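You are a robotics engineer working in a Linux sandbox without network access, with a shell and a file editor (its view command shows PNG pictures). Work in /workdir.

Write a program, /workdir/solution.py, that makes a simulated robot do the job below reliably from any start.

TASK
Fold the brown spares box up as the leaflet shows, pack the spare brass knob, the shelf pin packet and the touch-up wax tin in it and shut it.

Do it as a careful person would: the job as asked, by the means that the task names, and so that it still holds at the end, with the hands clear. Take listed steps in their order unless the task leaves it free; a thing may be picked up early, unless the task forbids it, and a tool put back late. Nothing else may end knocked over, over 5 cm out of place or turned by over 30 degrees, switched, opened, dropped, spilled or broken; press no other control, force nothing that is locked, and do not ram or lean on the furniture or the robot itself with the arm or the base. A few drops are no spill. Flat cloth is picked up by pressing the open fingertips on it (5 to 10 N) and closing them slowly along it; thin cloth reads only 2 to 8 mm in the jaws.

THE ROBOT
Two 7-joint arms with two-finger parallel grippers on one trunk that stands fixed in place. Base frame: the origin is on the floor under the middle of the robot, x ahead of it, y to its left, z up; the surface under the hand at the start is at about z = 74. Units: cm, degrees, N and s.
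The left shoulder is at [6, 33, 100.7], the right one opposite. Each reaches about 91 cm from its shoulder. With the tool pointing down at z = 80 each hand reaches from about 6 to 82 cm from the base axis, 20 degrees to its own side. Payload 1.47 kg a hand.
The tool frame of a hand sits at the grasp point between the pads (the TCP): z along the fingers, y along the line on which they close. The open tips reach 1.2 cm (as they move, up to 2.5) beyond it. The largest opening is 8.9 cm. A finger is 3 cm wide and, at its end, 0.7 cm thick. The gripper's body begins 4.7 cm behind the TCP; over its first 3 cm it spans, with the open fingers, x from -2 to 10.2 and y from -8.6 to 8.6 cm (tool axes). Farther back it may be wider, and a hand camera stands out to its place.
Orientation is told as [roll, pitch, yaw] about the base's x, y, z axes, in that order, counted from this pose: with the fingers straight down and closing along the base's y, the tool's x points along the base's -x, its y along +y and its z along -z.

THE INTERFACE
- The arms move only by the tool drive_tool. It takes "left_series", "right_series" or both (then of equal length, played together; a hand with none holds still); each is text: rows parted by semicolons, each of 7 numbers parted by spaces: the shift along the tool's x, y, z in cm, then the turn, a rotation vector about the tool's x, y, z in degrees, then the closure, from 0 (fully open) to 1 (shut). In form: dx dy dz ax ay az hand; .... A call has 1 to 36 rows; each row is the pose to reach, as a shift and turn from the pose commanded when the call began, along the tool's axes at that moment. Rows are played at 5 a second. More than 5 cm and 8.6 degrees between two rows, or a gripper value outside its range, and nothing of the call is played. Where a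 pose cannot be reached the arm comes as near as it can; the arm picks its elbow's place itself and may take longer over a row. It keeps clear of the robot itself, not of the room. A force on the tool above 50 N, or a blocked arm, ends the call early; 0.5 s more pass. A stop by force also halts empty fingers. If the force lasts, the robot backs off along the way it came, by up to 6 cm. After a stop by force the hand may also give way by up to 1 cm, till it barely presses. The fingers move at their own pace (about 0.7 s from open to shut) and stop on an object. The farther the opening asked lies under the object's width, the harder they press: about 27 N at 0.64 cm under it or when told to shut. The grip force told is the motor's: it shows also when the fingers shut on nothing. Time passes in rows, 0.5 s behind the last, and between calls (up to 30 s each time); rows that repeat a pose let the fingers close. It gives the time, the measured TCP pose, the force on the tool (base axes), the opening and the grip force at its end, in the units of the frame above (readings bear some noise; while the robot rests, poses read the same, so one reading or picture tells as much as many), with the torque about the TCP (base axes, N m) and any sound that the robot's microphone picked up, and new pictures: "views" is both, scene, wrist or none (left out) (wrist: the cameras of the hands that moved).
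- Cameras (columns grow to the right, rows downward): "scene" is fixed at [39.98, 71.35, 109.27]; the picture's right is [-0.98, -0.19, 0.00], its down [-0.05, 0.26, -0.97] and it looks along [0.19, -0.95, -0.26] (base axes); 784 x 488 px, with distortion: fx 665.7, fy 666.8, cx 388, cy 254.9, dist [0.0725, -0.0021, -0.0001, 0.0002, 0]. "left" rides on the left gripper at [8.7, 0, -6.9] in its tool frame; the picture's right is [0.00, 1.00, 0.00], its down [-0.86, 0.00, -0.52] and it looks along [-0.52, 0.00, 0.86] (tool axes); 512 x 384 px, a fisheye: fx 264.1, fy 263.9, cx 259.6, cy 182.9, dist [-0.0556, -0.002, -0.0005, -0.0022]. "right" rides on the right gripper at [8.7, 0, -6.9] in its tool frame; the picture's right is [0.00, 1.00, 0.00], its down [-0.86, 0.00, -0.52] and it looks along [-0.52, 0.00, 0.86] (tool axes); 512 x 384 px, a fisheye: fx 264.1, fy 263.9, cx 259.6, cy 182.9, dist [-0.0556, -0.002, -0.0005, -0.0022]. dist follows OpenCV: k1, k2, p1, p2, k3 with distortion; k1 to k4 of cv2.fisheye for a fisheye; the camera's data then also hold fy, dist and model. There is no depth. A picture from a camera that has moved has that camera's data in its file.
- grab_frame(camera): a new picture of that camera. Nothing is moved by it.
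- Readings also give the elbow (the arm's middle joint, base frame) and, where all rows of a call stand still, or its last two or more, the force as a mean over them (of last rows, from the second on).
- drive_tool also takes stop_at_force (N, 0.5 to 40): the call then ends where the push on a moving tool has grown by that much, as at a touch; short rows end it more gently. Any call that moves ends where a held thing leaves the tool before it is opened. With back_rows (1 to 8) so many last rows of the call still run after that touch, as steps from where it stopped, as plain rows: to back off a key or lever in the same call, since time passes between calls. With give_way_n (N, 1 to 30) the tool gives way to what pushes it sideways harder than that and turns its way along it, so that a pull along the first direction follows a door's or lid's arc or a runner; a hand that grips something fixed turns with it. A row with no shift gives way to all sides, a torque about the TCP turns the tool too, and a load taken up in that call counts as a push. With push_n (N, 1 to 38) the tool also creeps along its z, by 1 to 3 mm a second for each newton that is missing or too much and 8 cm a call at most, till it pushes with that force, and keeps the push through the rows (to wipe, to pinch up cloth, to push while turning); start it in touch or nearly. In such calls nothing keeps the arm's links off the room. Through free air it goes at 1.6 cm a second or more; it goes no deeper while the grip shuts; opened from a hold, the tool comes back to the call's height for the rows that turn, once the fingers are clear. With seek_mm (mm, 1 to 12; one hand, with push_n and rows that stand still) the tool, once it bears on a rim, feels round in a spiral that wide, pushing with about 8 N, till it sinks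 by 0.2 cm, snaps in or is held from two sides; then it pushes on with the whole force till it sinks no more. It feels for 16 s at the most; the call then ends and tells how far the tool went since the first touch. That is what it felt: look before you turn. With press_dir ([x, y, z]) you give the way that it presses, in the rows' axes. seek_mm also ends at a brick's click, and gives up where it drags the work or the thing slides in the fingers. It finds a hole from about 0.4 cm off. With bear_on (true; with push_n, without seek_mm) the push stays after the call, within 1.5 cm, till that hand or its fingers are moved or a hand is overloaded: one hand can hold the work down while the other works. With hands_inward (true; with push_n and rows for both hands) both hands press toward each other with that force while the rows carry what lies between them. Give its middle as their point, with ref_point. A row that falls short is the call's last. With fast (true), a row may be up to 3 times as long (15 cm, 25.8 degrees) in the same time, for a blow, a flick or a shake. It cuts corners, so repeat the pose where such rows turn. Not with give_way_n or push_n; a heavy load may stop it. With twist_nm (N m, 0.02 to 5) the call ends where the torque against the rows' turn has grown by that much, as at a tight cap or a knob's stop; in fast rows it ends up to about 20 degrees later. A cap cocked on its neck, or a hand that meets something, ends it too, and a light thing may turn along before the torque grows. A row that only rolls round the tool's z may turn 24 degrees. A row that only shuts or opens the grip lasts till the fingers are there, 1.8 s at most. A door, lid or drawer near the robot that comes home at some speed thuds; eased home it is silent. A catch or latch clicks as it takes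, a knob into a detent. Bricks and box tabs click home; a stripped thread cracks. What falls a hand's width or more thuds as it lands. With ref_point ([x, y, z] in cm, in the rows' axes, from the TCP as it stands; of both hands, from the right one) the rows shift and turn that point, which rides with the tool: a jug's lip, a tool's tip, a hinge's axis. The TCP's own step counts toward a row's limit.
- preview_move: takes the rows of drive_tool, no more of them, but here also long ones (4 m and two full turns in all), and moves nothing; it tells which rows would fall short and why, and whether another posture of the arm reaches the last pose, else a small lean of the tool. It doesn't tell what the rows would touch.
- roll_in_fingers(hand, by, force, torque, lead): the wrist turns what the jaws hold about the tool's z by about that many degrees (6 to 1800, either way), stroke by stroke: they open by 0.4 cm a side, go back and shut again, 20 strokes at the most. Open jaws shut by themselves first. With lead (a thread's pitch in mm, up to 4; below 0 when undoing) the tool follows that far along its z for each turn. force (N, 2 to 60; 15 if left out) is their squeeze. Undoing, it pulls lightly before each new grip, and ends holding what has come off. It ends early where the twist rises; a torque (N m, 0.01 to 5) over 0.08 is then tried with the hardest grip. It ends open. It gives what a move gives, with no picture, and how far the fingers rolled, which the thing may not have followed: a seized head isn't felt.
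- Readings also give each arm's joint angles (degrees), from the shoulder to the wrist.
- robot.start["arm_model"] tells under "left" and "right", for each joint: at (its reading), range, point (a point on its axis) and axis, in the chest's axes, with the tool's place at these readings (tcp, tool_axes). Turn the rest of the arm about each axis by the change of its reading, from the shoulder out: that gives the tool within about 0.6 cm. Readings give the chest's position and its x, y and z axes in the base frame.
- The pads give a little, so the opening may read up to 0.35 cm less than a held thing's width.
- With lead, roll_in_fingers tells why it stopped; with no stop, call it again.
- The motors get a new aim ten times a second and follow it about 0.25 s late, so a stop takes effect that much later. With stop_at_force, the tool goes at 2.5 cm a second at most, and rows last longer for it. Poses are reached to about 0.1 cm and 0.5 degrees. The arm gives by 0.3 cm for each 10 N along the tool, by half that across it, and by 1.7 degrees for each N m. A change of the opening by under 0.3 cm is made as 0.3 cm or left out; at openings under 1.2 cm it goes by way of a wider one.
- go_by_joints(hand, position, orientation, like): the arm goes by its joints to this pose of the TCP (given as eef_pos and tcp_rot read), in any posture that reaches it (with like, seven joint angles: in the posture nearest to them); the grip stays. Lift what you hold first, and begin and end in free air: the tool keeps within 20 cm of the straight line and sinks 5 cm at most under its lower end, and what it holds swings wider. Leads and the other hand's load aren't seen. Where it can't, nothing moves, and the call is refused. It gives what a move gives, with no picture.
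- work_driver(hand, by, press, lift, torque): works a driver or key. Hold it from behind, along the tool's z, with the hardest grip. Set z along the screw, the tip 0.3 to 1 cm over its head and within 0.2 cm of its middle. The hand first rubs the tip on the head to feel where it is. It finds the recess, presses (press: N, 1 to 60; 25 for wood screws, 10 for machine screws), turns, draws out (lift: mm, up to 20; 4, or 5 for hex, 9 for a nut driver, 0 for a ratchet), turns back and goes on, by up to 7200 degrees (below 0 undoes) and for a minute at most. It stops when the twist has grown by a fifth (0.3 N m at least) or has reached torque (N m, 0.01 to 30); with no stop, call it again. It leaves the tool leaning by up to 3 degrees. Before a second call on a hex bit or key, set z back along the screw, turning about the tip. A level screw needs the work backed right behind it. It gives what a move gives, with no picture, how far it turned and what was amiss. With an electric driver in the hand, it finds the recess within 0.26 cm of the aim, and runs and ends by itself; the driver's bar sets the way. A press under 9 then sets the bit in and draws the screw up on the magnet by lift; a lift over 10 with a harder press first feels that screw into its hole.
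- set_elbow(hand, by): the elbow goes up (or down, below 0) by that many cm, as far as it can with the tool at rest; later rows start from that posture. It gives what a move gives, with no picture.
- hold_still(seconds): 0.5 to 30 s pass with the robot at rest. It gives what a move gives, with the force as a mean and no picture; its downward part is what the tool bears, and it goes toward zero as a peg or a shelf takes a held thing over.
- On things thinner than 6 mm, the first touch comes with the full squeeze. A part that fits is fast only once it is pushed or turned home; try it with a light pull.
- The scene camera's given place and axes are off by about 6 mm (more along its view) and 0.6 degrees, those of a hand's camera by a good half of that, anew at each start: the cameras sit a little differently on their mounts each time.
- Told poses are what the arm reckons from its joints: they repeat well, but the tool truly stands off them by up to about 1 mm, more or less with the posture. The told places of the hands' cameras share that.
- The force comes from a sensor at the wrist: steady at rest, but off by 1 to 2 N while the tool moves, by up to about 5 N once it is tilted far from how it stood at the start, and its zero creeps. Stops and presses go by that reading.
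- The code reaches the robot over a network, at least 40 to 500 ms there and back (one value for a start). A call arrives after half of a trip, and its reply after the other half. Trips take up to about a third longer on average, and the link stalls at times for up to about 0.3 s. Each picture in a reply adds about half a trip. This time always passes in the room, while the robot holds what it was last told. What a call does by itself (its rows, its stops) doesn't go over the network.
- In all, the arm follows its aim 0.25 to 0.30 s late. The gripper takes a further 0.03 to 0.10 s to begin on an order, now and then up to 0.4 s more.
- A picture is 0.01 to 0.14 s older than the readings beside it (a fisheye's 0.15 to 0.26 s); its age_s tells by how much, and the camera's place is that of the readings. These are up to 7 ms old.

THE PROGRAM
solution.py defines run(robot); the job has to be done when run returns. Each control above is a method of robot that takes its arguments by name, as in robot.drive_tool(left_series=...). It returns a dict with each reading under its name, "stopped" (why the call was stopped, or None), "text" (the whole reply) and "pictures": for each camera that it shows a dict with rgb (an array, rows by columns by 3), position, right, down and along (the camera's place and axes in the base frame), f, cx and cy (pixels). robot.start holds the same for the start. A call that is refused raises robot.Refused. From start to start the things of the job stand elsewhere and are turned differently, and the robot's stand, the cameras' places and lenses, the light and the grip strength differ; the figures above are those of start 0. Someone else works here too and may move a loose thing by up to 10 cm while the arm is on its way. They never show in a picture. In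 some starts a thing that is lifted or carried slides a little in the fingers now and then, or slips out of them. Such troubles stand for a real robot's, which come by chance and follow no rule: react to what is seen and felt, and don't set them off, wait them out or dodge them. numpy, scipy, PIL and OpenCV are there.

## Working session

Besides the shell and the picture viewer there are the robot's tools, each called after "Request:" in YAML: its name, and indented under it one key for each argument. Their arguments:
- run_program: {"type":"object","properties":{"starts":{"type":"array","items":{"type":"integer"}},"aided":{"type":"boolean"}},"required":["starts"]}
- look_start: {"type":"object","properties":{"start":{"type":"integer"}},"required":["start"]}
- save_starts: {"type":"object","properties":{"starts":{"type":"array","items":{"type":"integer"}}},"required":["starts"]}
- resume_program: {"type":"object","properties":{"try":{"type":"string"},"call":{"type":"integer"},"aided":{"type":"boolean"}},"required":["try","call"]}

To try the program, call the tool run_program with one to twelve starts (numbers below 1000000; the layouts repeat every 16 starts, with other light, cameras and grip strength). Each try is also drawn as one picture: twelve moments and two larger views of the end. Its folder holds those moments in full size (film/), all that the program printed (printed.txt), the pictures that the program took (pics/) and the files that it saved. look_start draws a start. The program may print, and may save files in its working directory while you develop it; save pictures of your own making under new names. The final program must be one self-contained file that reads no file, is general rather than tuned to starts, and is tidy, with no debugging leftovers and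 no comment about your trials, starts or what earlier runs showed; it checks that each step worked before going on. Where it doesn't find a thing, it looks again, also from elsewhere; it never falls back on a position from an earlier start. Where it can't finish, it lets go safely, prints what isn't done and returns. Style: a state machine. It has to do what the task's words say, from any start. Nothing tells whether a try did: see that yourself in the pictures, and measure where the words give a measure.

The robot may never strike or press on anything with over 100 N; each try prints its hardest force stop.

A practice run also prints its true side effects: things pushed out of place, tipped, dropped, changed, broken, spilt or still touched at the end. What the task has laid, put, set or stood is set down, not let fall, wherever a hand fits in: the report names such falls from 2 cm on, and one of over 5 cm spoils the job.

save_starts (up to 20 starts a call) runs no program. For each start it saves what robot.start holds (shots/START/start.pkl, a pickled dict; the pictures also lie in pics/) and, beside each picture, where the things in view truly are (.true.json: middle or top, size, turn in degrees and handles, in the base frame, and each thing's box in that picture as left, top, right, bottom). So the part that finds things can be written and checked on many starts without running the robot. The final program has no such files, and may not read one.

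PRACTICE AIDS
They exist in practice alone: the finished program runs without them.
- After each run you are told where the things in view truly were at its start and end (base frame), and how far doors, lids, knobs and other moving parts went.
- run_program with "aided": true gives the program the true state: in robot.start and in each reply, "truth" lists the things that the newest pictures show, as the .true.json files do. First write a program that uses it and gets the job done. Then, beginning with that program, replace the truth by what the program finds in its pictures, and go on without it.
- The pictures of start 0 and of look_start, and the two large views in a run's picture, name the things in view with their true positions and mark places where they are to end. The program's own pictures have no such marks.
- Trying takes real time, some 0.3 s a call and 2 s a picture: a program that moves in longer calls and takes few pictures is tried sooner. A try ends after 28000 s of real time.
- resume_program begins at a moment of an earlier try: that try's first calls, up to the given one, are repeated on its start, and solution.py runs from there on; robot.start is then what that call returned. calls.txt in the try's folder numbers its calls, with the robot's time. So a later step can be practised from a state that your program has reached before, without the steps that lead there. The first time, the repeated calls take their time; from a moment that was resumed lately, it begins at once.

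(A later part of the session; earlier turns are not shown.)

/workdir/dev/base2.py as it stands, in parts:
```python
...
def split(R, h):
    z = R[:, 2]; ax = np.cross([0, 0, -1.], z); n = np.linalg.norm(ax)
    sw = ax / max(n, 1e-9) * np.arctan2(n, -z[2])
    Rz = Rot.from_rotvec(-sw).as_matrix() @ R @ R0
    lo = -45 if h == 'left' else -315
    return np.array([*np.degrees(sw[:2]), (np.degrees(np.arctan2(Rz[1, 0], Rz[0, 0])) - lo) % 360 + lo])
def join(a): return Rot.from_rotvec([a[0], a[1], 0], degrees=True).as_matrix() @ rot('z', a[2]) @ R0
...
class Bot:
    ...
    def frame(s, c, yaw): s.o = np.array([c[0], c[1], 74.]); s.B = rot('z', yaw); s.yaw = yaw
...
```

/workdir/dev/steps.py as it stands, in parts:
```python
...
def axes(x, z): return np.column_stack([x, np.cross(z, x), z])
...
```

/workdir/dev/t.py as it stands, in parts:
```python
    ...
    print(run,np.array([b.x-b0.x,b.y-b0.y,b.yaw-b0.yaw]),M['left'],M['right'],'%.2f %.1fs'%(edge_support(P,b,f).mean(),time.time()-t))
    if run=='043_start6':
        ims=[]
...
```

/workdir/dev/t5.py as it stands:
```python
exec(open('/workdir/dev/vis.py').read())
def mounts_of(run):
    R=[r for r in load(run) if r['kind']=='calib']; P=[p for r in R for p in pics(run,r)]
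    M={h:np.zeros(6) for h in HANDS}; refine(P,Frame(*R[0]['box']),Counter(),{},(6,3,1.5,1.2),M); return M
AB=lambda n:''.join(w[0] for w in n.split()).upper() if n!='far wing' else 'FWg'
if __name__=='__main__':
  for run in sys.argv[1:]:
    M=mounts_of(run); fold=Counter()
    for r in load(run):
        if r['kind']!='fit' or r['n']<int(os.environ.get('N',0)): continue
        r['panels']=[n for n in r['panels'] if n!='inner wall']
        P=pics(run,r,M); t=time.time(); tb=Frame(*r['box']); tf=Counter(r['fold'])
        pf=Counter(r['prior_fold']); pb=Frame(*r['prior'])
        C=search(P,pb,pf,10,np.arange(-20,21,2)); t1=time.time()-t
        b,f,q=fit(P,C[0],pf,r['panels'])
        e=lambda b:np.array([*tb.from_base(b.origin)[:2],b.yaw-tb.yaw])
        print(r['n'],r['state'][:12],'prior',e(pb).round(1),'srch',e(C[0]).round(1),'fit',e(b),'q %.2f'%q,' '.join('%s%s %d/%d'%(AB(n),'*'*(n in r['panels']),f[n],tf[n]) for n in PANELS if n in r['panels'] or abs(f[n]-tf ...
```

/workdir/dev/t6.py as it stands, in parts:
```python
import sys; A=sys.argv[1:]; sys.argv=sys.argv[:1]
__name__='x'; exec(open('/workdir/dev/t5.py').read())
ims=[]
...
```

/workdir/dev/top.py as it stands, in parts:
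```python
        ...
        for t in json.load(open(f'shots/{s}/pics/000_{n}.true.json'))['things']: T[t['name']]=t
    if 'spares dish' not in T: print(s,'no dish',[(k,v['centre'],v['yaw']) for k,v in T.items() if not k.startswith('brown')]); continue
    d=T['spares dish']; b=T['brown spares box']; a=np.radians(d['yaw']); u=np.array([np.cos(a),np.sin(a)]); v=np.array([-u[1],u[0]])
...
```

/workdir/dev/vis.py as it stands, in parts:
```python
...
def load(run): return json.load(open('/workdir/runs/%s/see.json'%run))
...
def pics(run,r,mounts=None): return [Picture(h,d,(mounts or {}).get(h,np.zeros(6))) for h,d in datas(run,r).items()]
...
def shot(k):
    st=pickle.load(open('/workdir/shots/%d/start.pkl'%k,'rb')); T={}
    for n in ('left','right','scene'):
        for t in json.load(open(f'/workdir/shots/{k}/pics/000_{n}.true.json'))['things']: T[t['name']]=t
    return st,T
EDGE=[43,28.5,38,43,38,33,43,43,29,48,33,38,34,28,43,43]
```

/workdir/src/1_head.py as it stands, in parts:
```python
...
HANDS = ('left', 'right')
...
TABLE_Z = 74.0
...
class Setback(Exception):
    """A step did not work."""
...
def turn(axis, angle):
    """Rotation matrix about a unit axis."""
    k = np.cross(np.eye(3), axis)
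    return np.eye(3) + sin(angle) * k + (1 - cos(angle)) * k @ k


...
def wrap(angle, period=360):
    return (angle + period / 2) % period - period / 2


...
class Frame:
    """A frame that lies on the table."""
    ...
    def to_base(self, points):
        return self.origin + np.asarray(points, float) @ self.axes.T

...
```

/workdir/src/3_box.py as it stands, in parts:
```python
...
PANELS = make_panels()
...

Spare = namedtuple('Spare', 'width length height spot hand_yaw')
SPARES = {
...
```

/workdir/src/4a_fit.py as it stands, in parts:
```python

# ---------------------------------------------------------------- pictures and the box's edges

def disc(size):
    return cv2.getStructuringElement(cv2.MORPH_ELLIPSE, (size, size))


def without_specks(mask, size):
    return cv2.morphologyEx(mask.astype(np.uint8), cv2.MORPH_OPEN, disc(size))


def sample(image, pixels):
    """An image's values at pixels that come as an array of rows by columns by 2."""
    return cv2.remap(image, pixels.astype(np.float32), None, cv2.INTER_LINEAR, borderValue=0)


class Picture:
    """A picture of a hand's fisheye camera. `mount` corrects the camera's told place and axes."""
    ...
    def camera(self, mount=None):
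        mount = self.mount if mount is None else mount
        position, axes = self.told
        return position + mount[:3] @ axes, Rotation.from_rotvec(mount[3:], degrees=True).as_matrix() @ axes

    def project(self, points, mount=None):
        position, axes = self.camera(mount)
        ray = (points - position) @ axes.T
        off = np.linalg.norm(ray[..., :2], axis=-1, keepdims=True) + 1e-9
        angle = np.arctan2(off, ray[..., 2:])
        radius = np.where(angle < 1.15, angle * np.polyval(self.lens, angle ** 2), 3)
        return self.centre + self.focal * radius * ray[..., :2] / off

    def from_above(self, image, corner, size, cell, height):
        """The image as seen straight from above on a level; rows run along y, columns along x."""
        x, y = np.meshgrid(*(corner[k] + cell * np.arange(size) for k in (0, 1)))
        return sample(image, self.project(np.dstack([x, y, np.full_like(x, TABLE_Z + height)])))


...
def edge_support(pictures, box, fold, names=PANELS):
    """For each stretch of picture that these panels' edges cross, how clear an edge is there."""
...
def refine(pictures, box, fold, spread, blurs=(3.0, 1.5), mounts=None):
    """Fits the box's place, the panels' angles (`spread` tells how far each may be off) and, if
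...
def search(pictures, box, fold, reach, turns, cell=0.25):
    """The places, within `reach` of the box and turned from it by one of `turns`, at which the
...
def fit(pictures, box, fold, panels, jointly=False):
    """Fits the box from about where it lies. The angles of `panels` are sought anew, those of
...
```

```bash
cd /workdir && cat > src/4b_eyes.py <<'E'


class Eyes:
    """Finds the box, the spares and what stands about them with the hands' cameras."""

    CORNER = np.array([15.0, -60.0])        # of the part of the room that is searched
    TINTS = {'table': (0, 0), 'dish': (-0.15, -0.28), **{name: spare.tint for name, spare in SPARES.items()}}

    def __init__(self, robot):
        self.robot = robot
        self.mounts = {hand: np.zeros(6) for hand in HANDS}
        self.table_edge = self.CORNER[0]
        self.obstacles = np.zeros((0, 3))
        self.dish = None
        self.spares = {}

    def view(self, hand):
        return Picture(hand, self.robot.grab_frame(camera=hand)['pictures'][hand], self.mounts[hand])

    def find_box(self, pictures, box, fold, panels=(), reach=11, turns=24):
        """The box's place and its panels' angles: where they were, or else wherever they fit best."""
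        def trials():
            yield fit(pictures, box, fold, panels)
            places = search(pictures, box, fold, reach, np.arange(-turns, turns + 1, 2))
            yield fit(pictures, places[0], fold, panels)
            for place in places[:3]:
                yield fit(pictures, place, fold, panels, jointly=len(panels) == 2)

        best = (None, None, 0.0)
        for trial, enough in zip(trials(), (0.87, 0.83, 0.83, 0.83, 0.83)):
            best = max(best, trial, key=lambda found: found[2])
            if best[2] > enough:
                break
        if best[2] < 0.77:
            raise Setback('the box was not found in the pictures')
        return best[:2]

    def calibrate(self, pictures, box, fold):
        """Corrects the cameras' mounts from pictures that show the box from several sides."""
        spread = {name: 3.0 for name in PANELS if fold[name] > 0}
        box, fold = refine(pictures, box, fold, spread, (6, 3, 1.5, 1.2), self.mounts)
        for picture in pictures:
            picture.mount = self.mounts[picture.hand]
        if edge_support(pictures, box, fold).mean() < 0.8:
            self.mounts = {hand: np.zeros(6) for hand in HANDS}
            raise Setback('the pictures of the blank do not agree')
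        return box

    def map_table(self, pictures, box):
        """Finds the table's near edge, and the grey and white things on it: the dish and the leaflet."""
        cell, size = 0.5, 220
        steps, seen, foreign = [], 0, 0
        for picture in pictures:
            tone, tint, lit = (picture.from_above(image, self.CORNER, size, cell, 0.4)
                               for image in (picture.tone, picture.tint, picture.lit))
            shade = np.ma.array(tone[..., 0] + 2 * tint[..., 1], mask=lit < 0.99)[40:190]
            steps.append(shade[:, 4:] - shade[:, :-4])
            seen, foreign = seen + (lit > 0.99), foreign + (lit > 0.99) * (tint.sum(axis=2) < -0.27)
        steps, xs = np.ma.vstack(steps), self.CORNER[0] + cell * np.arange(size)
        step = np.ma.median(steps, axis=0).filled(0) * (steps.count(axis=0) > 30) * (xs[2:-2] < box.x)
        self.table_edge = xs[2:-2][step.argmax()] if step.max() > 0.15 else xs[2:-2][step != 0].min()
        rows, columns = np.nonzero(without_specks((foreign > 0) & (foreign == seen) & (xs > self.table_edge + 1), 4))
        self.obstacles = np.column_stack([xs[columns], self.CORNER[1] + cell * rows, np.full(len(rows), TABLE_Z)])

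    def outlines(self, picture, mask, level):
        """Outlines of a mask's patches that the picture shows whole, laid on a level over the table."""
        cell, size = 0.16, 560
        corner = picture.camera()[0][:2] + 15 * picture.camera()[1][2, :2] - cell * size / 2
        patches, lit = (picture.from_above(image.astype(np.float32), corner, size, cell, level) > 0.5
                        for image in (mask, picture.lit))
        lit = cv2.erode(lit.astype(np.uint8), disc(5))
        for contour in cv2.findContours(patches.astype(np.uint8), cv2.RETR_EXTERNAL, cv2.CHAIN_APPROX_NONE)[0]:
            hull = (corner + cell * cv2.convexHull(contour)[:, 0]).astype(np.float32)
            if lit[contour[:, 0, 1], contour[:, 0, 0]].mean() > 0.9 and 0 < hull[:, 0].mean() - self.table_edge < 60:
                yield hull

    def find_spares(self, picture):
        """Notes where the spares and their dish lie; tells which of the spares this picture shows."""
        kinds = np.linalg.norm(picture.tint[:, :, None] - np.array(list(self.TINTS.values())), axis=3).argmin(axis=2)
        kinds[picture.lit < 0.5] = 0
        for hull in self.outlines(picture, without_specks(kinds > 0, 3), 1.0):
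            middle, sides, yaw = oriented_box(hull)
            if np.abs(sides - DISH).max() < 1.8:
                self.dish = Frame(*middle, yaw)
        eye, found = picture.camera()[0], {}
        for name, spare in SPARES.items():
            mask = without_specks(cv2.morphologyEx((kinds == list(self.TINTS).index(name)).astype(np.uint8),
                                                   cv2.MORPH_CLOSE, disc(5)), 3)
            misfit = 1.3
            for hull in self.outlines(picture, mask, DISH_FLOOR + spare.height / 2):
                sweep = spare.body * (hull.mean(axis=0) - eye[:2]) / (eye[2] - TABLE_Z - 1)
                middle, sides, yaw = oriented_box(hull, sweep)
                off = min(np.abs(sides - [spare.length, width]).max() for width in (spare.width, spare.height))
                if off < misfit:
                    misfit, found[name] = off, Lying(Frame(*middle, yaw), *sides)
        self.spares.update(found)
        return found


def oriented_box(hull, sweep=(0, 0)):
    """Middle, length and width, and yaw of the rectangle round an outline, less the `sweep`
    by which a slanted view draws out a thing that has height."""
    middle, sides, yaw = cv2.minAreaRect(hull)
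    sides = sides - np.abs(turn(Z, -yaw)[:2, :2] @ sweep)
    return (middle, sides, yaw) if sides[0] >= sides[1] else (middle, sides[::-1], yaw + 90)
E
python - <<'E'
s=open('/workdir/src/3_box.py').read()
a=s.index("Spare = namedtuple")
s=s[:a]+'''Spare = namedtuple('Spare', 'length width height body tint spot hand_yaw')
SPARES = {      # body: the height of its widest part; spot and hand_yaw: how it is best set into the box
    'spare brass knob': Spare(3.0, 3.0, 2.8, 1.0, (0.02, 0.55), (0.2, -2.9), 90),
    'shelf pin packet': Spare(5.0, 3.4, 1.8, 1.8, (-0.4, -0.1), (3.8, 1.2), 180),
    'touch-up wax tin': Spare(4.5, 4.5, 1.9, 1.9, (-0.4, -0.58), (-3.9, 0.5), 180),
}
DISH, DISH_FLOOR = (25.0, 11.0), 0.4
Lying = namedtuple('Lying', 'frame length width')
'''
open('/workdir/src/3_box.py','w').write(s)
E
cat > dev/t7.py <<'E'
exec(open('/workdir/dev/vis.py').read())
def rep(e,found,T):
    o=[]
    for n in SPARES:
        if n in found and n in T:
            l=found[n]; o.append('%s %s %.1fx%.1f'%(n.split()[-1],(l.frame.origin-T[n]['centre'])[:2],l.length,l.width)+(' %.0f'%wrap(l.frame.yaw-T[n]['yaw'],180) if 'pin' in n else ''))
        else: o.append('-')
    if e.dish and 'spares dish' in T: o.append('dish %s %.0f'%((e.dish.origin-T['spares dish']['centre'])[:2].round(1),wrap(e.dish.yaw-90-T['spares dish']['yaw'],180)))
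    return ' | '.join(o)
ims=[]
for k in range(16):
    st,T=shot(k); P=[Picture(h,st['pictures'][h],np.zeros(6)) for h in HANDS]; e=Eyes(None); t=time.time()
    b,_=e.find_box(P,Frame(56,-10,180),Counter(),(),24,70); e.map_table(P,b); f=e.find_spares(P[0])
    print(k,'edge',e.table_edge,EDGE[k],rep(e,f,T),'%.1fs'%(time.time()-t))
    im=np.ascontiguousarray(P[0].from_above(P[0].rgb,(15,-60),220,.5,0)[...,::-1])
    for x,y,_ in e.obstacles: im[int((y+60)*2),int((x-15)*2),1]=0
    ims.append(im.transpose(1,0,2)[::-1,::-1])
cv2.imwrite('v/a.png',np.vstack([np.hstack(ims[i:i+6]+[ims[0]*0]*(6-len(ims[i:i+6]))) for i in range(0,16,6)]))
for run in ('043_start1','043_start13','043_start6'):
    for r in load(run):
        if r['kind']=='spare':
            e=Eyes(None); e.table_edge=28; f=e.find_spares(pics(run,r)[0]); print(run[-2:],r['n'],r['name'].split()[-1],rep(e,f,r['things']))
E
python dev/t7.py
```

```text
0 edge 43.0 43 knob [-0.49 -0.  ] 2.7x2.3 | packet [ 0.25 -0.23] 5.1x2.2 1 | tin [ 0.27 -0.27] 4.0x3.0 | dish [-0.4 -0. ] 0 2.1s
1 edge 28.5 28.5 knob [-0.18  0.28] 2.5x2.2 | packet [0.23 0.36] 5.0x3.1 1 | tin [0.36 0.26] 4.3x3.4 | dish [-0.1  0.5] 0 2.1s
2 edge 38.5 38 knob [0.16 0.52] 3.0x2.3 | packet [0.93 0.73] 5.2x2.4 -1 | tin [1.34 0.71] 4.3x3.3 | dish [0.3 0.5] 0 2.2s
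3 edge 43.0 43 knob [-0.29  0.37] 2.5x2.2 | packet [0.42 0.05] 4.9x2.8 -3 | tin [0.53 0.07] 3.7x3.1 | dish [-0.1  0.4] 1 2.1s
4 edge 38.5 38 knob [-0.06  0.3 ] 2.5x2.1 | packet [0.33 0.06] 4.8x3.4 -1 | tin [ 0.45 -0.08] 4.3x3.6 | dish [0.2 0.3] -1 2.0s
5 edge 33.0 33 knob [-0.38 -0.95] 2.6x2.3 | - | tin [ 0.1  -0.85] 4.3x3.6 2.6s
6 edge 42.5 43 knob [-0.81 -0.57] 2.3x2.2 | packet [-0.   -0.79] 4.9x3.6 1 | tin [ 0.12 -0.75] 4.6x3.5 | dish [-0.3 -0.8] 1 2.1s
7 edge 43.5 43 knob [-1.03 -0.52] 3.2x2.2 | packet [-0.55 -0.69] 4.9x3.1 -1 | tin [-0.35 -0.84] 4.0x3.4 | dish [-0.7 -0.6] 0 2.1s
8 edge 29.0 29 knob [-0.5   0.38] 2.5x2.3 | packet [-0.03  0.11] 4.8x3.5 -0 | tin [-0.   -0.06] 4.5x3.8 | dish [-0.1  0.2] -0 2.1s
9 edge 48.5 48 knob [0.04 0.09] 3.1x2.4 | packet [ 1.02 -0.17] 5.0x2.2 -2 | - 2.1s
10 edge 33.5 33 - | packet [-0.04  0.11] 4.9x3.3 0 | tin [ 0.01 -0.01] 4.4x3.9 2.1s
11 edge 39.0 38 knob [-0.62  0.15] 2.2x1.8 | packet [ 0.27 -0.16] 5.0x3.5 0 | tin [0.4  0.07] 4.3x3.4 | dish [-0.  -0.1] 1 2.2s
12 edge 33.5 34 knob [ 0.   -0.13] 2.5x2.3 | packet [ 0.24 -0.29] 5.0x3.3 -2 | tin [ 0.46 -0.49] 4.6x3.7 | dish [ 0.1 -0.4] -0 2.2s
13 edge 28.5 28 knob [24.07 86.01] 2.7x1.7 | - | - 2.1s
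14 edge 43.5 43 knob [-0.35  0.17] 2.9x2.3 | packet [0.   0.16] 5.0x3.6 1 | tin [0.19 0.21] 4.3x3.4 2.2s
15 edge 43.0 43 knob [-0.48 -0.86] 2.9x2.3 | packet [-0.14 -0.83] 5.0x3.1 -0 | tin [ 0.18 -0.77] 4.3x3.3 2.0s
t1 32 knob knob [-0.31 -0.26] 2.7x2.5 | packet [-0.3  -0.16] 5.3x3.6 0 | -
t1 33 knob knob [-0.42 -0.17] 3.3x2.5 | - | -
t1 34 knob knob [-0.28 -0.06] 2.9x2.9 | - | -
t1 35 packet - | - | -
t1 36 packet - | - | -
t1 37 packet knob [ 0.2  -0.43] 2.8x2.7 | - | -
t1 38 tin - | - | -
t1 39 tin - | - | -
t1 40 tin knob [ 0.02 -0.46] 3.3x2.6 | - | tin [-0.48 -0.27] 4.6x3.6
13 32 knob knob [0.4  0.13] 2.6x2.5 | packet [0.08 0.15] 5.1x3.5 -1 | -
13 33 knob knob [0.17 0.  ] 3.0x2.5 | packet [-0.03  0.14] 5.2x3.4 -1 | -
13 34 knob knob [ 0.21 -0.3 ] 2.9x2.7 | - | -
13 35 packet - | - | tin [0.39 0.1 ] 3.8x3.7 | dish [ 0.1 -0.2] 0
13 36 packet - | - | -
13 37 packet knob [ 0.3  -0.01] 2.6x2.6 | packet [0.08 0.11] 4.8x3.5 0 | -
13 38 tin - | - | tin [0.19 0.01] 4.2x4.0 | dish [ 0.  -0.2] 0
13 39 tin - | - | -
13 40 tin knob [ 0.16 -0.04] 3.2x2.6 | - | tin [-0.29  0.02] 4.4x3.6
t6 32 knob knob [ 0.7  -0.51] 2.9x2.5 | packet [0.8  0.12] 5.2x3.0 1 | tin [1.   1.04] 4.6x3.6 | dish [0.9 0.1] -0
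t6 33 knob knob [ 0.87 -0.01] 3.6x2.7 | packet [1.05 0.62] 5.1x3.3 1 | tin [1.03 1.81] 4.9x2.3
t6 34 knob knob [ 0.57 -0.29] 2.9x2.9 | packet [1.09 1.93] 5.1x1.8 1 | -
t6 35 packet - | packet [0.16 0.49] 5.1x3.6 1 | tin [-0.04  0.93] 4.2x4.2 | dish [0.3 0.5] 0
t6 36 packet - | - | tin [-0.2   1.61] 5.0x4.0
t6 37 packet - | - | -
t6 38 packet - | - | -
```

View /workdir/v/a.png

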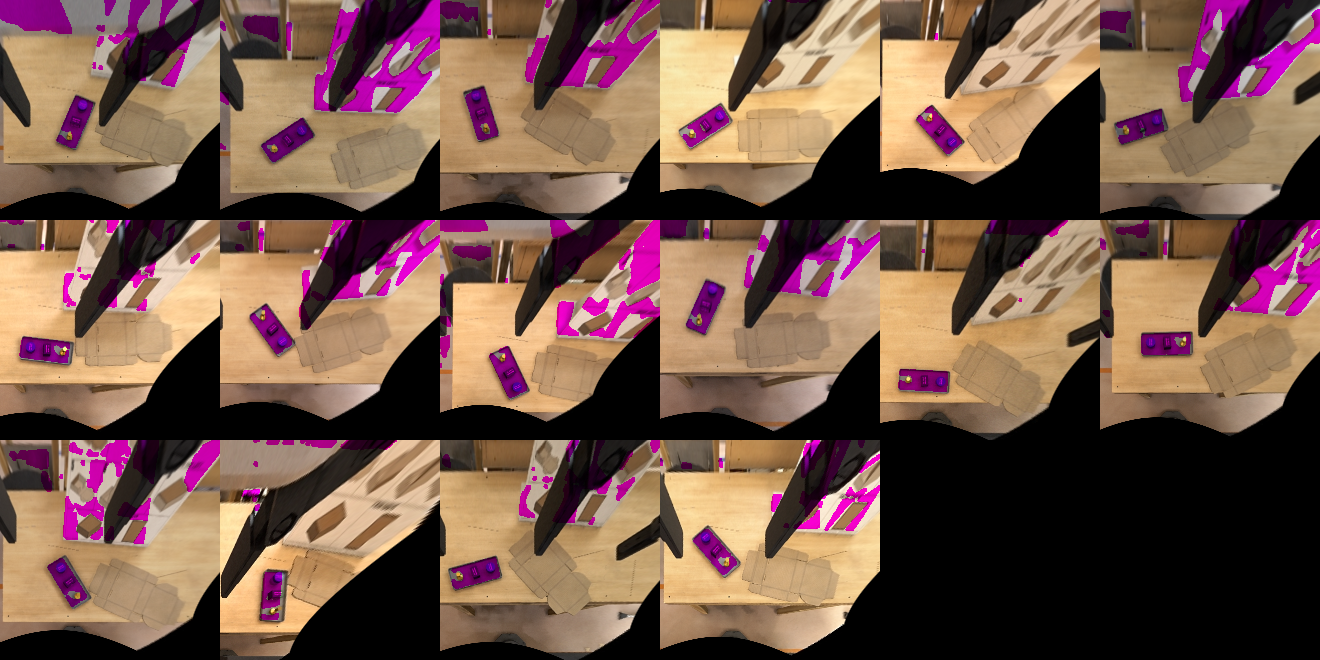

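```bash
cd /workdir && python - <<'E'
exec(open('/workdir/dev/vis.py').read())
g=np.random.default_rng(0).uniform(-1,1,(200,3))*[1,1,0]
def col(p,P):
    px=p.project(np.array(P,float))[:,None]; v=sample(p.tint,px)[:,0]; m=sample(p.rgb.max(2),px)[:,0]; ok=m>0
    if ok.sum()<150: return ' '*31
    lo,hi=np.percentile(v[ok],[15,85],axis=0); return '%5.2f..%5.2f %5.2f..%5.2f m%3d '%(lo[0],hi[0],lo[1],hi[1],np.percentile(m[ok],15))
for run in ('043_start1','043_start13','043_start6','043_start5'):
    for r in load(run):
        if r['kind']=='spare' and r['n'] in(33,36,39,40):
            p=pics(run,r)[0]; T=r['things']; d=T['spares dish']; D=Frame(*d['centre'][:2],d['yaw'])
            print(run[-2:],r['n'],'|'.join([col(p,np.array(T[n]['centre'])+g*k+[0,0,z]) for n,k,z in zip(SPARES,(.9,1.5,1.5),(-.5,.9,.9))]+[col(p,D.to_base(g*[4,11,0]))]))
for k in (3,4,10,13,14):
    st,T=shot(k); l=T['spares box leaflet']
    for h in HANDS:
        p=Picture(h,st['pictures'][h],np.zeros(6)); print(k,col(p,np.array(l['centre'])+g*[0,15,0]-[4,0,7]),col(p,np.array([EDGE[k]+12,-10,74])+g*[10,35,0]))
E
```

```text
t1 33  0.02.. 0.17  0.54.. 0.79 m 74 |-0.57..-0.25 -0.22..-0.06 m 82 |                               |                               
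t1 36                                |-0.55..-0.24 -0.24..-0.07 m 64 |-0.45..-0.27 -0.61..-0.46 m114 |-0.44..-0.18 -0.43..-0.24 m 58 
t1 39                                |                               |-0.42..-0.24 -0.63..-0.43 m 87 |-0.29..-0.15 -0.51..-0.29 m 39 
t1 40  0.03.. 0.16  0.53.. 0.82 m 62 |-0.57..-0.27 -0.22..-0.06 m 62 |-0.55..-0.28 -0.70..-0.45 m 81 |-0.19..-0.17 -0.33..-0.31 m 92 
13 33  0.03.. 0.17  0.50.. 0.74 m 88 |-0.52..-0.32 -0.18..-0.06 m 91 |                               |                               
13 36                                |-0.50..-0.25 -0.17..-0.04 m 72 |-0.39..-0.24 -0.61..-0.42 m129 |-0.43..-0.14 -0.39..-0.15 m 62 
13 39                                |                               |-0.31..-0.19 -0.55..-0.37 m101 |-0.26..-0.16 -0.42..-0.30 m 94 
13 40 -0.03.. 0.15  0.48.. 0.71 m 83 |-0.57..-0.32 -0.24..-0.09 m 84 |-0.60..-0.31 -0.73..-0.48 m106 |-0.20..-0.18 -0.33..-0.32 m142 
t6 33  0.05.. 0.26  0.42.. 0.92 m 99 |-0.54..-0.28 -0.20..-0.05 m 97 |-0.47..-0.27 -0.68..-0.50 m141 |-0.43..-0.14 -0.36..-0.08 m 84 
t6 36                                |-0.57..-0.19 -0.38..-0.11 m 76 |-0.50..-0.30 -0.71..-0.53 m135 |-0.53..-0.20 -0.41..-0.20 m 80 
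t5 33  0.05.. 0.18  0.45.. 0.95 m 80 |-0.55..-0.25 -0.23..-0.07 m 74 |                               |                               
t5 36  0.12.. 0.13  0.03.. 0.04 m 91 |-0.56..-0.26 -0.23..-0.07 m 70 |-0.47..-0.28 -0.65..-0.48 m122 |-0.49..-0.18 -0.62..-0.21 m 69 
t5 39                                |                               |-0.41..-0.22 -0.64..-0.42 m103 |-0.24..-0.11 -0.40..-0.24 m 36 
t5 40 -0.00.. 0.15  0.52.. 0.66 m 62 |-0.55..-0.26 -0.21..-0.07 m 60 |-0.55..-0.26 -0.69..-0.44 m 88 |                               Traceback (most recent call last):
  File "<stdin>", line 13, in <module>
KeyError: 'spares box leaflet'
```

```bash
cd /workdir && python - <<'E'
exec(open('/workdir/dev/vis.py').read())
rows=[]
def maps(p):
    rg,gb=p.tint[...,0]+.15,p.tint[...,1]+.28
    br=np.exp(p.tone[...,0]-np.median(p.tone[...,0][p.usable>0]))
    return [(gb-.28)/.5,np.minimum(-rg,gb+.08)/.25,-(rg/2+gb)*br/.3]
S=[('043_start13',39),('043_start1',39),('043_start6',36),('043_start1',40)]
P=[pics(run,[r for r in load(run) if r['n']==n][0])[0] for run,n in S]+[Picture('left',shot(k)[0]['pictures']['left'],np.zeros(6)) for k in (13,9)]
for p in P:
    m=np.clip(np.dstack(maps(p)),0,1)*255
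    rows.append(np.vstack([p.rgb,m.astype(np.uint8)])[...,::-1])
cv2.imwrite('v/a.png',cv2.resize(np.vstack([np.hstack(rows[:3]),np.hstack(rows[3:])]),None,fx=.85,fy=.85,interpolation=cv2.INTER_AREA))
E
```

```text
(no output)
```

View /workdir/v/a.png

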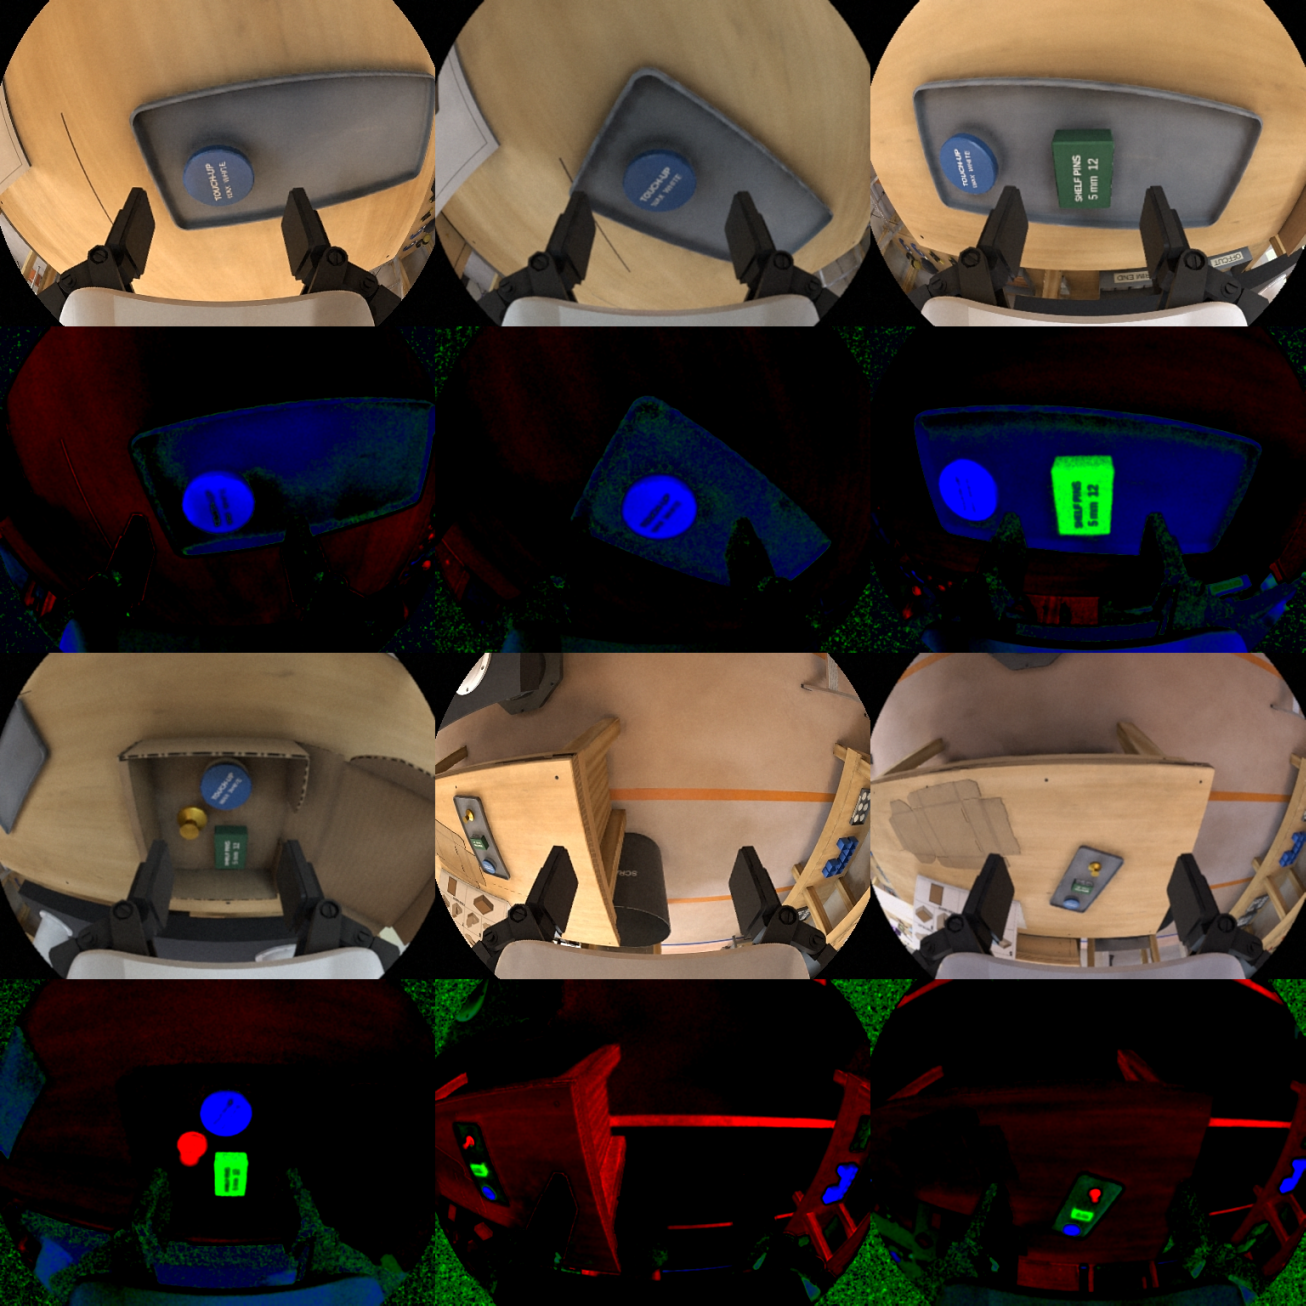

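```bash
cd /workdir && python - <<'E'
s=open('src/4b_eyes.py').read()
a=s.index("    def outlines"); b=s.index("def oriented_box")
s=s[:a]+'''    def find_spares(self, picture):
        """Notes where the spares and their dish lie; tells which of the spares this picture shows."""
        cell, size, (eye, axes) = 0.125, 640, picture.camera()
        corner = eye[:2] + (eye[2] - TABLE_Z) * axes[2, :2] - cell * size / 2
        layers = np.dstack([picture.tint, picture.tone[..., 0], picture.lit])
        redness, yellowness, shade, lit = picture.from_above(layers, corner, size, cell, 1.3).transpose(2, 0, 1)
        brightness = np.exp(shade - np.median(shade[lit > 0.5]))

        def outlines(mask):
            mask = without_specks(cv2.morphologyEx((mask & (shade > 3.2)).astype(np.uint8), cv2.MORPH_CLOSE, disc(5)), 5)
            for contour in cv2.findContours(mask, cv2.RETR_EXTERNAL, cv2.CHAIN_APPROX_SIMPLE)[0]:
                hull = (corner + cell * cv2.convexHull(contour)[:, 0]).astype(np.float32)
                x, y = hull.mean(axis=0)
                if 0 < x - self.table_edge < 58 and abs(y) < 48:
                    yield hull

        for hull in outlines((redness + yellowness < -0.22) & (lit > 0.5)):
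            middle, sides, yaw = oriented_box(hull)
            if np.abs(sides - DISH).max() < 1.5:
                self.dish = Frame(*middle, yaw)
        likeness = {'gold': yellowness / 0.5,
                    'green': np.minimum(-redness - 0.15, yellowness + 0.36) / 0.25,
                    'blue': -(redness / 2 + yellowness + 0.35) * brightness / 0.3}
        found = {}
        for name, spare in SPARES.items():
            best = 1.2
            for hull in (hull for least in (0.45, 0.6, 0.8, 1.1) for hull in outlines(likeness[spare.colour] > least)):
                sweep = spare.body * (hull.mean(axis=0) - eye[:2]) / (eye[2] - TABLE_Z - 1)
                middle, sides, yaw = oriented_box(hull, sweep)
                misfit = min(np.abs(sides - [spare.length, spare.width]).max(),
                             np.abs(sides - [spare.length, spare.height]).max() + 0.5)
                if misfit < best:
                    best, found[name] = misfit, Lying(Frame(*middle, yaw), *sides)
        self.spares.update(found)
        return found


'''+s[b:]
s=s.replace("""    TINTS = {'table': (0, 0), 'dish': (-0.15, -0.28), **{name: spare.tint for name, spare in SPARES.items()}}\n""","")
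s=s.replace("(tint.sum(axis=2) < -0.27)","(tint[..., 1] < -0.14)")
open('src/4b_eyes.py','w').write(s)
s=open('src/3_box.py').read()
s=s.replace("body tint","body colour").replace("(0.02, 0.55)","'gold'").replace("(-0.4, -0.1)","'green'").replace("(-0.4, -0.58)","'blue'")
open('src/3_box.py','w').write(s)
t=open('dev/t7.py').read()
t=t.replace("e=Eyes(None); e.table_edge=28; f=e.find_spares(pics(run,r)[0])","e=Eyes(None); e.table_edge=28; f=e.find_spares(pics(run,r,M)[0])").replace("    for r in load(run):","    M=mounts_of(run)\n    for r in load(run):").replace("exec(open('/workdir/dev/vis.py').read())","__name__='x'; exec(open('/workdir/dev/t5.py').read())")
open('dev/t7.py','w').write(t)
E
python dev/t7.py
```

```text
0 edge 43.0 43 knob [-0.1  -0.16] 2.8x2.4 | packet [ 0.23 -0.22] 4.8x1.8 0 | tin [ 0.5  -0.31] 4.0x2.6 | dish [-0.7 -0. ] 0 1.8s
1 edge 28.5 28.5 knob [0.05 0.37] 2.6x2.6 | packet [0.24 0.32] 5.0x3.2 0 | tin [0.49 0.22] 4.4x3.6 | dish [-0.2  0.5] 0 1.8s
2 edge 38.5 38 knob [0.47 0.71] 3.0x2.4 | packet [0.94 0.75] 4.7x1.8 1 | tin [1.51 0.71] 4.0x2.2 | dish [0.  0.4] -0 1.9s
3 edge 43.0 43 knob [0.04 0.31] 2.8x2.4 | packet [0.42 0.01] 4.8x2.6 -2 | - | dish [-0.3  0.5] 0 1.9s
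4 edge 38.5 38 knob [ 0.24 -0.03] 2.8x2.4 | packet [0.32 0.05] 4.7x3.4 -0 | tin [ 0.47 -0.2 ] 4.1x3.5 | dish [0.1 0.4] -1 1.7s
5 edge 33.0 33 knob [ 0.03 -0.59] 3.1x2.4 | packet [ 0.03 -0.79] 5.1x3.2 -0 | tin [ 0.36 -0.82] 4.6x3.4 2.2s
6 edge 42.5 43 knob [-0.11 -0.84] 2.7x2.5 | packet [-0.07 -0.86] 5.0x3.4 1 | tin [ 0.37 -0.72] 3.7x3.7 | dish [-0.5 -0.7] 0 1.8s
7 edge 43.5 43 knob [-0.4  -0.71] 3.2x2.3 | packet [-0.58 -0.68] 4.9x3.3 -0 | tin [-0.24 -0.82] 4.1x3.6 | dish [-1.  -0.6] 0 1.8s
8 edge 29.0 29 knob [-0.23  0.17] 2.7x2.3 | packet [-0.06  0.11] 4.8x3.6 -0 | tin [ 0.06 -0.17] 4.4x3.8 | dish [-0.2  0.3] -0 1.8s
9 edge 48.5 48 knob [0.6  0.03] 3.3x2.4 | packet [ 0.91 -0.16] 4.9x1.8 -2 | tin [ 1.18 -0.04] 4.1x2.4 1.8s
10 edge 33.5 33 knob [-0.35  0.01] 2.6x1.9 | packet [-0.08  0.06] 4.7x3.3 -3 | tin [ 0.07 -0.02] 4.0x3.9 1.8s
11 edge 39.0 38 knob [ 0.03 -0.35] 2.8x2.2 | packet [ 0.26 -0.2 ] 4.9x3.5 -0 | tin [ 0.62 -0.06] 4.4x3.5 | dish [-0.2 -0.1] 1 1.8s
12 edge 33.5 34 knob [ 0.04 -0.24] 2.4x2.4 | packet [ 0.24 -0.32] 5.0x3.4 -0 | tin [ 0.43 -0.44] 4.6x3.6 | dish [-0.1 -0.4] -1 1.8s
13 edge 28.5 28 - | - | - 1.8s
14 edge 43.5 43 knob [0.03 0.34] 3.2x2.5 | packet [0.01 0.12] 4.9x3.5 1 | tin [0.38 0.2 ] 4.5x3.4 1.9s
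15 edge 43.0 43 knob [-0.12 -0.87] 2.9x2.4 | packet [-0.14 -0.78] 4.9x3.0 0 | tin [ 0.33 -0.75] 4.0x2.6 1.8s
t1 32 knob knob [-0.03  0.15] 2.8x2.6 | packet [-0.03  0.16] 5.0x3.2 0 | -
t1 33 knob knob [-0.28  0.4 ] 3.4x2.6 | packet [-0.05  0.26] 5.2x3.3 -0 | -
t1 34 knob knob [0.1  0.22] 3.2x2.9 | packet [0.36 0.5 ] 5.0x3.1 -1 | -
t1 35 packet - | packet [0.15 0.14] 4.9x3.6 0 | tin [ 0.54 -0.09] 4.5x3.9 | dish [-0.  0.] 0
t1 36 packet - | packet [0.26 0.3 ] 4.8x3.5 -0 | tin [ 0.93 -0.02] 4.8x3.4 | dish [-0.7 -0.2] -1
t1 37 packet knob [-0.03  0.08] 2.9x2.8 | packet [-0.18  0.08] 4.8x3.4 0 | -
t1 38 tin - | - | tin [0.28 0.51] 4.3x4.0 | dish [-0.1  0.1] 0
t1 39 tin - | - | tin [0.38 0.53] 4.3x3.8 | dish [-0.9  0.2] 0
t1 40 tin knob [-0.24  0.01] 3.2x2.6 | packet [-0.27  0.01] 4.8x3.4 0 | tin [-0.53  0.09] 4.6x3.6 | dish [-0.4 -1.1] -0
13 32 knob knob [-0.14 -0.07] 2.8x2.7 | packet [-0.08 -0.1 ] 5.1x3.3 1 | -
13 33 knob knob [-0.39 -0.09] 3.4x2.7 | packet [-0.13 -0.07] 5.1x3.3 -1 | -
13 34 knob knob [-0.06  0.12] 3.0x2.8 | packet [-0.15  0.45] 4.9x3.4 -1 | -
13 35 packet - | packet [0.01 0.15] 4.8x3.5 -1 | tin [0.33 0.29] 3.9x3.9 | dish [-0.1 -0.2] 0
13 36 packet - | packet [-0.03  0.19] 4.8x3.5 -1 | tin [0.54 0.51] 3.7x3.5 | dish [-0.2 -0.2] 0
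13 37 packet knob [-0.03 -0.13] 2.8x2.8 | packet [-0.03 -0.15] 4.8x3.5 0 | -
13 38 tin - | - | tin [0.16 0.28] 4.3x4.0 | dish [-0.1 -0.2] 0
13 39 tin - | - | tin [0.1  0.49] 4.2x3.7 | dish [-0.1 -0.2] 1
13 40 tin knob [-0.31 -0.18] 3.2x2.7 | packet [-0.19 -0.26] 4.9x3.5 0 | tin [-0.47 -0.23] 4.0x3.9
t6 32 knob knob [0.15 0.12] 2.9x2.7 | packet [0.31 0.73] 4.9x1.9 1 | tin [0.37 1.31] 4.2x2.2 | dish [0.3 0.1] 0
t6 33 knob knob [0.16 0.62] 3.5x2.6 | packet [0.45 1.3 ] 5.0x1.6 1 | tin [0.45 1.87] 4.3x1.9 | dish [0.3 0.4] 0
t6 34 knob knob [0.13 0.07] 3.0x2.9 | packet [0.21 1.74] 5.0x2.2 1 | -
t6 35 packet - | packet [-0.1  -0.07] 5.0x3.5 1 | tin [-0.35  0.2 ] 4.2x4.2 | dish [ 0.1 -0.1] 1
t6 36 packet - | packet [-1.81 -2.4 ] 4.8x3.6 0 | tin [-0.46  0.84] 4.0x3.9 | dish [0.2 0.2] 0
t6 37 packet - | packet [-0.07 -0.04] 4.9x3.6 0 | tin [-0.26  0.19] 4.3x4.2
t6 38 packet - | packet [-0.06  0.16] 4.9x3.5 0 | tin [-0.32  0.36] 4.8x3.5 | dish [0.3 0.1] 0
```

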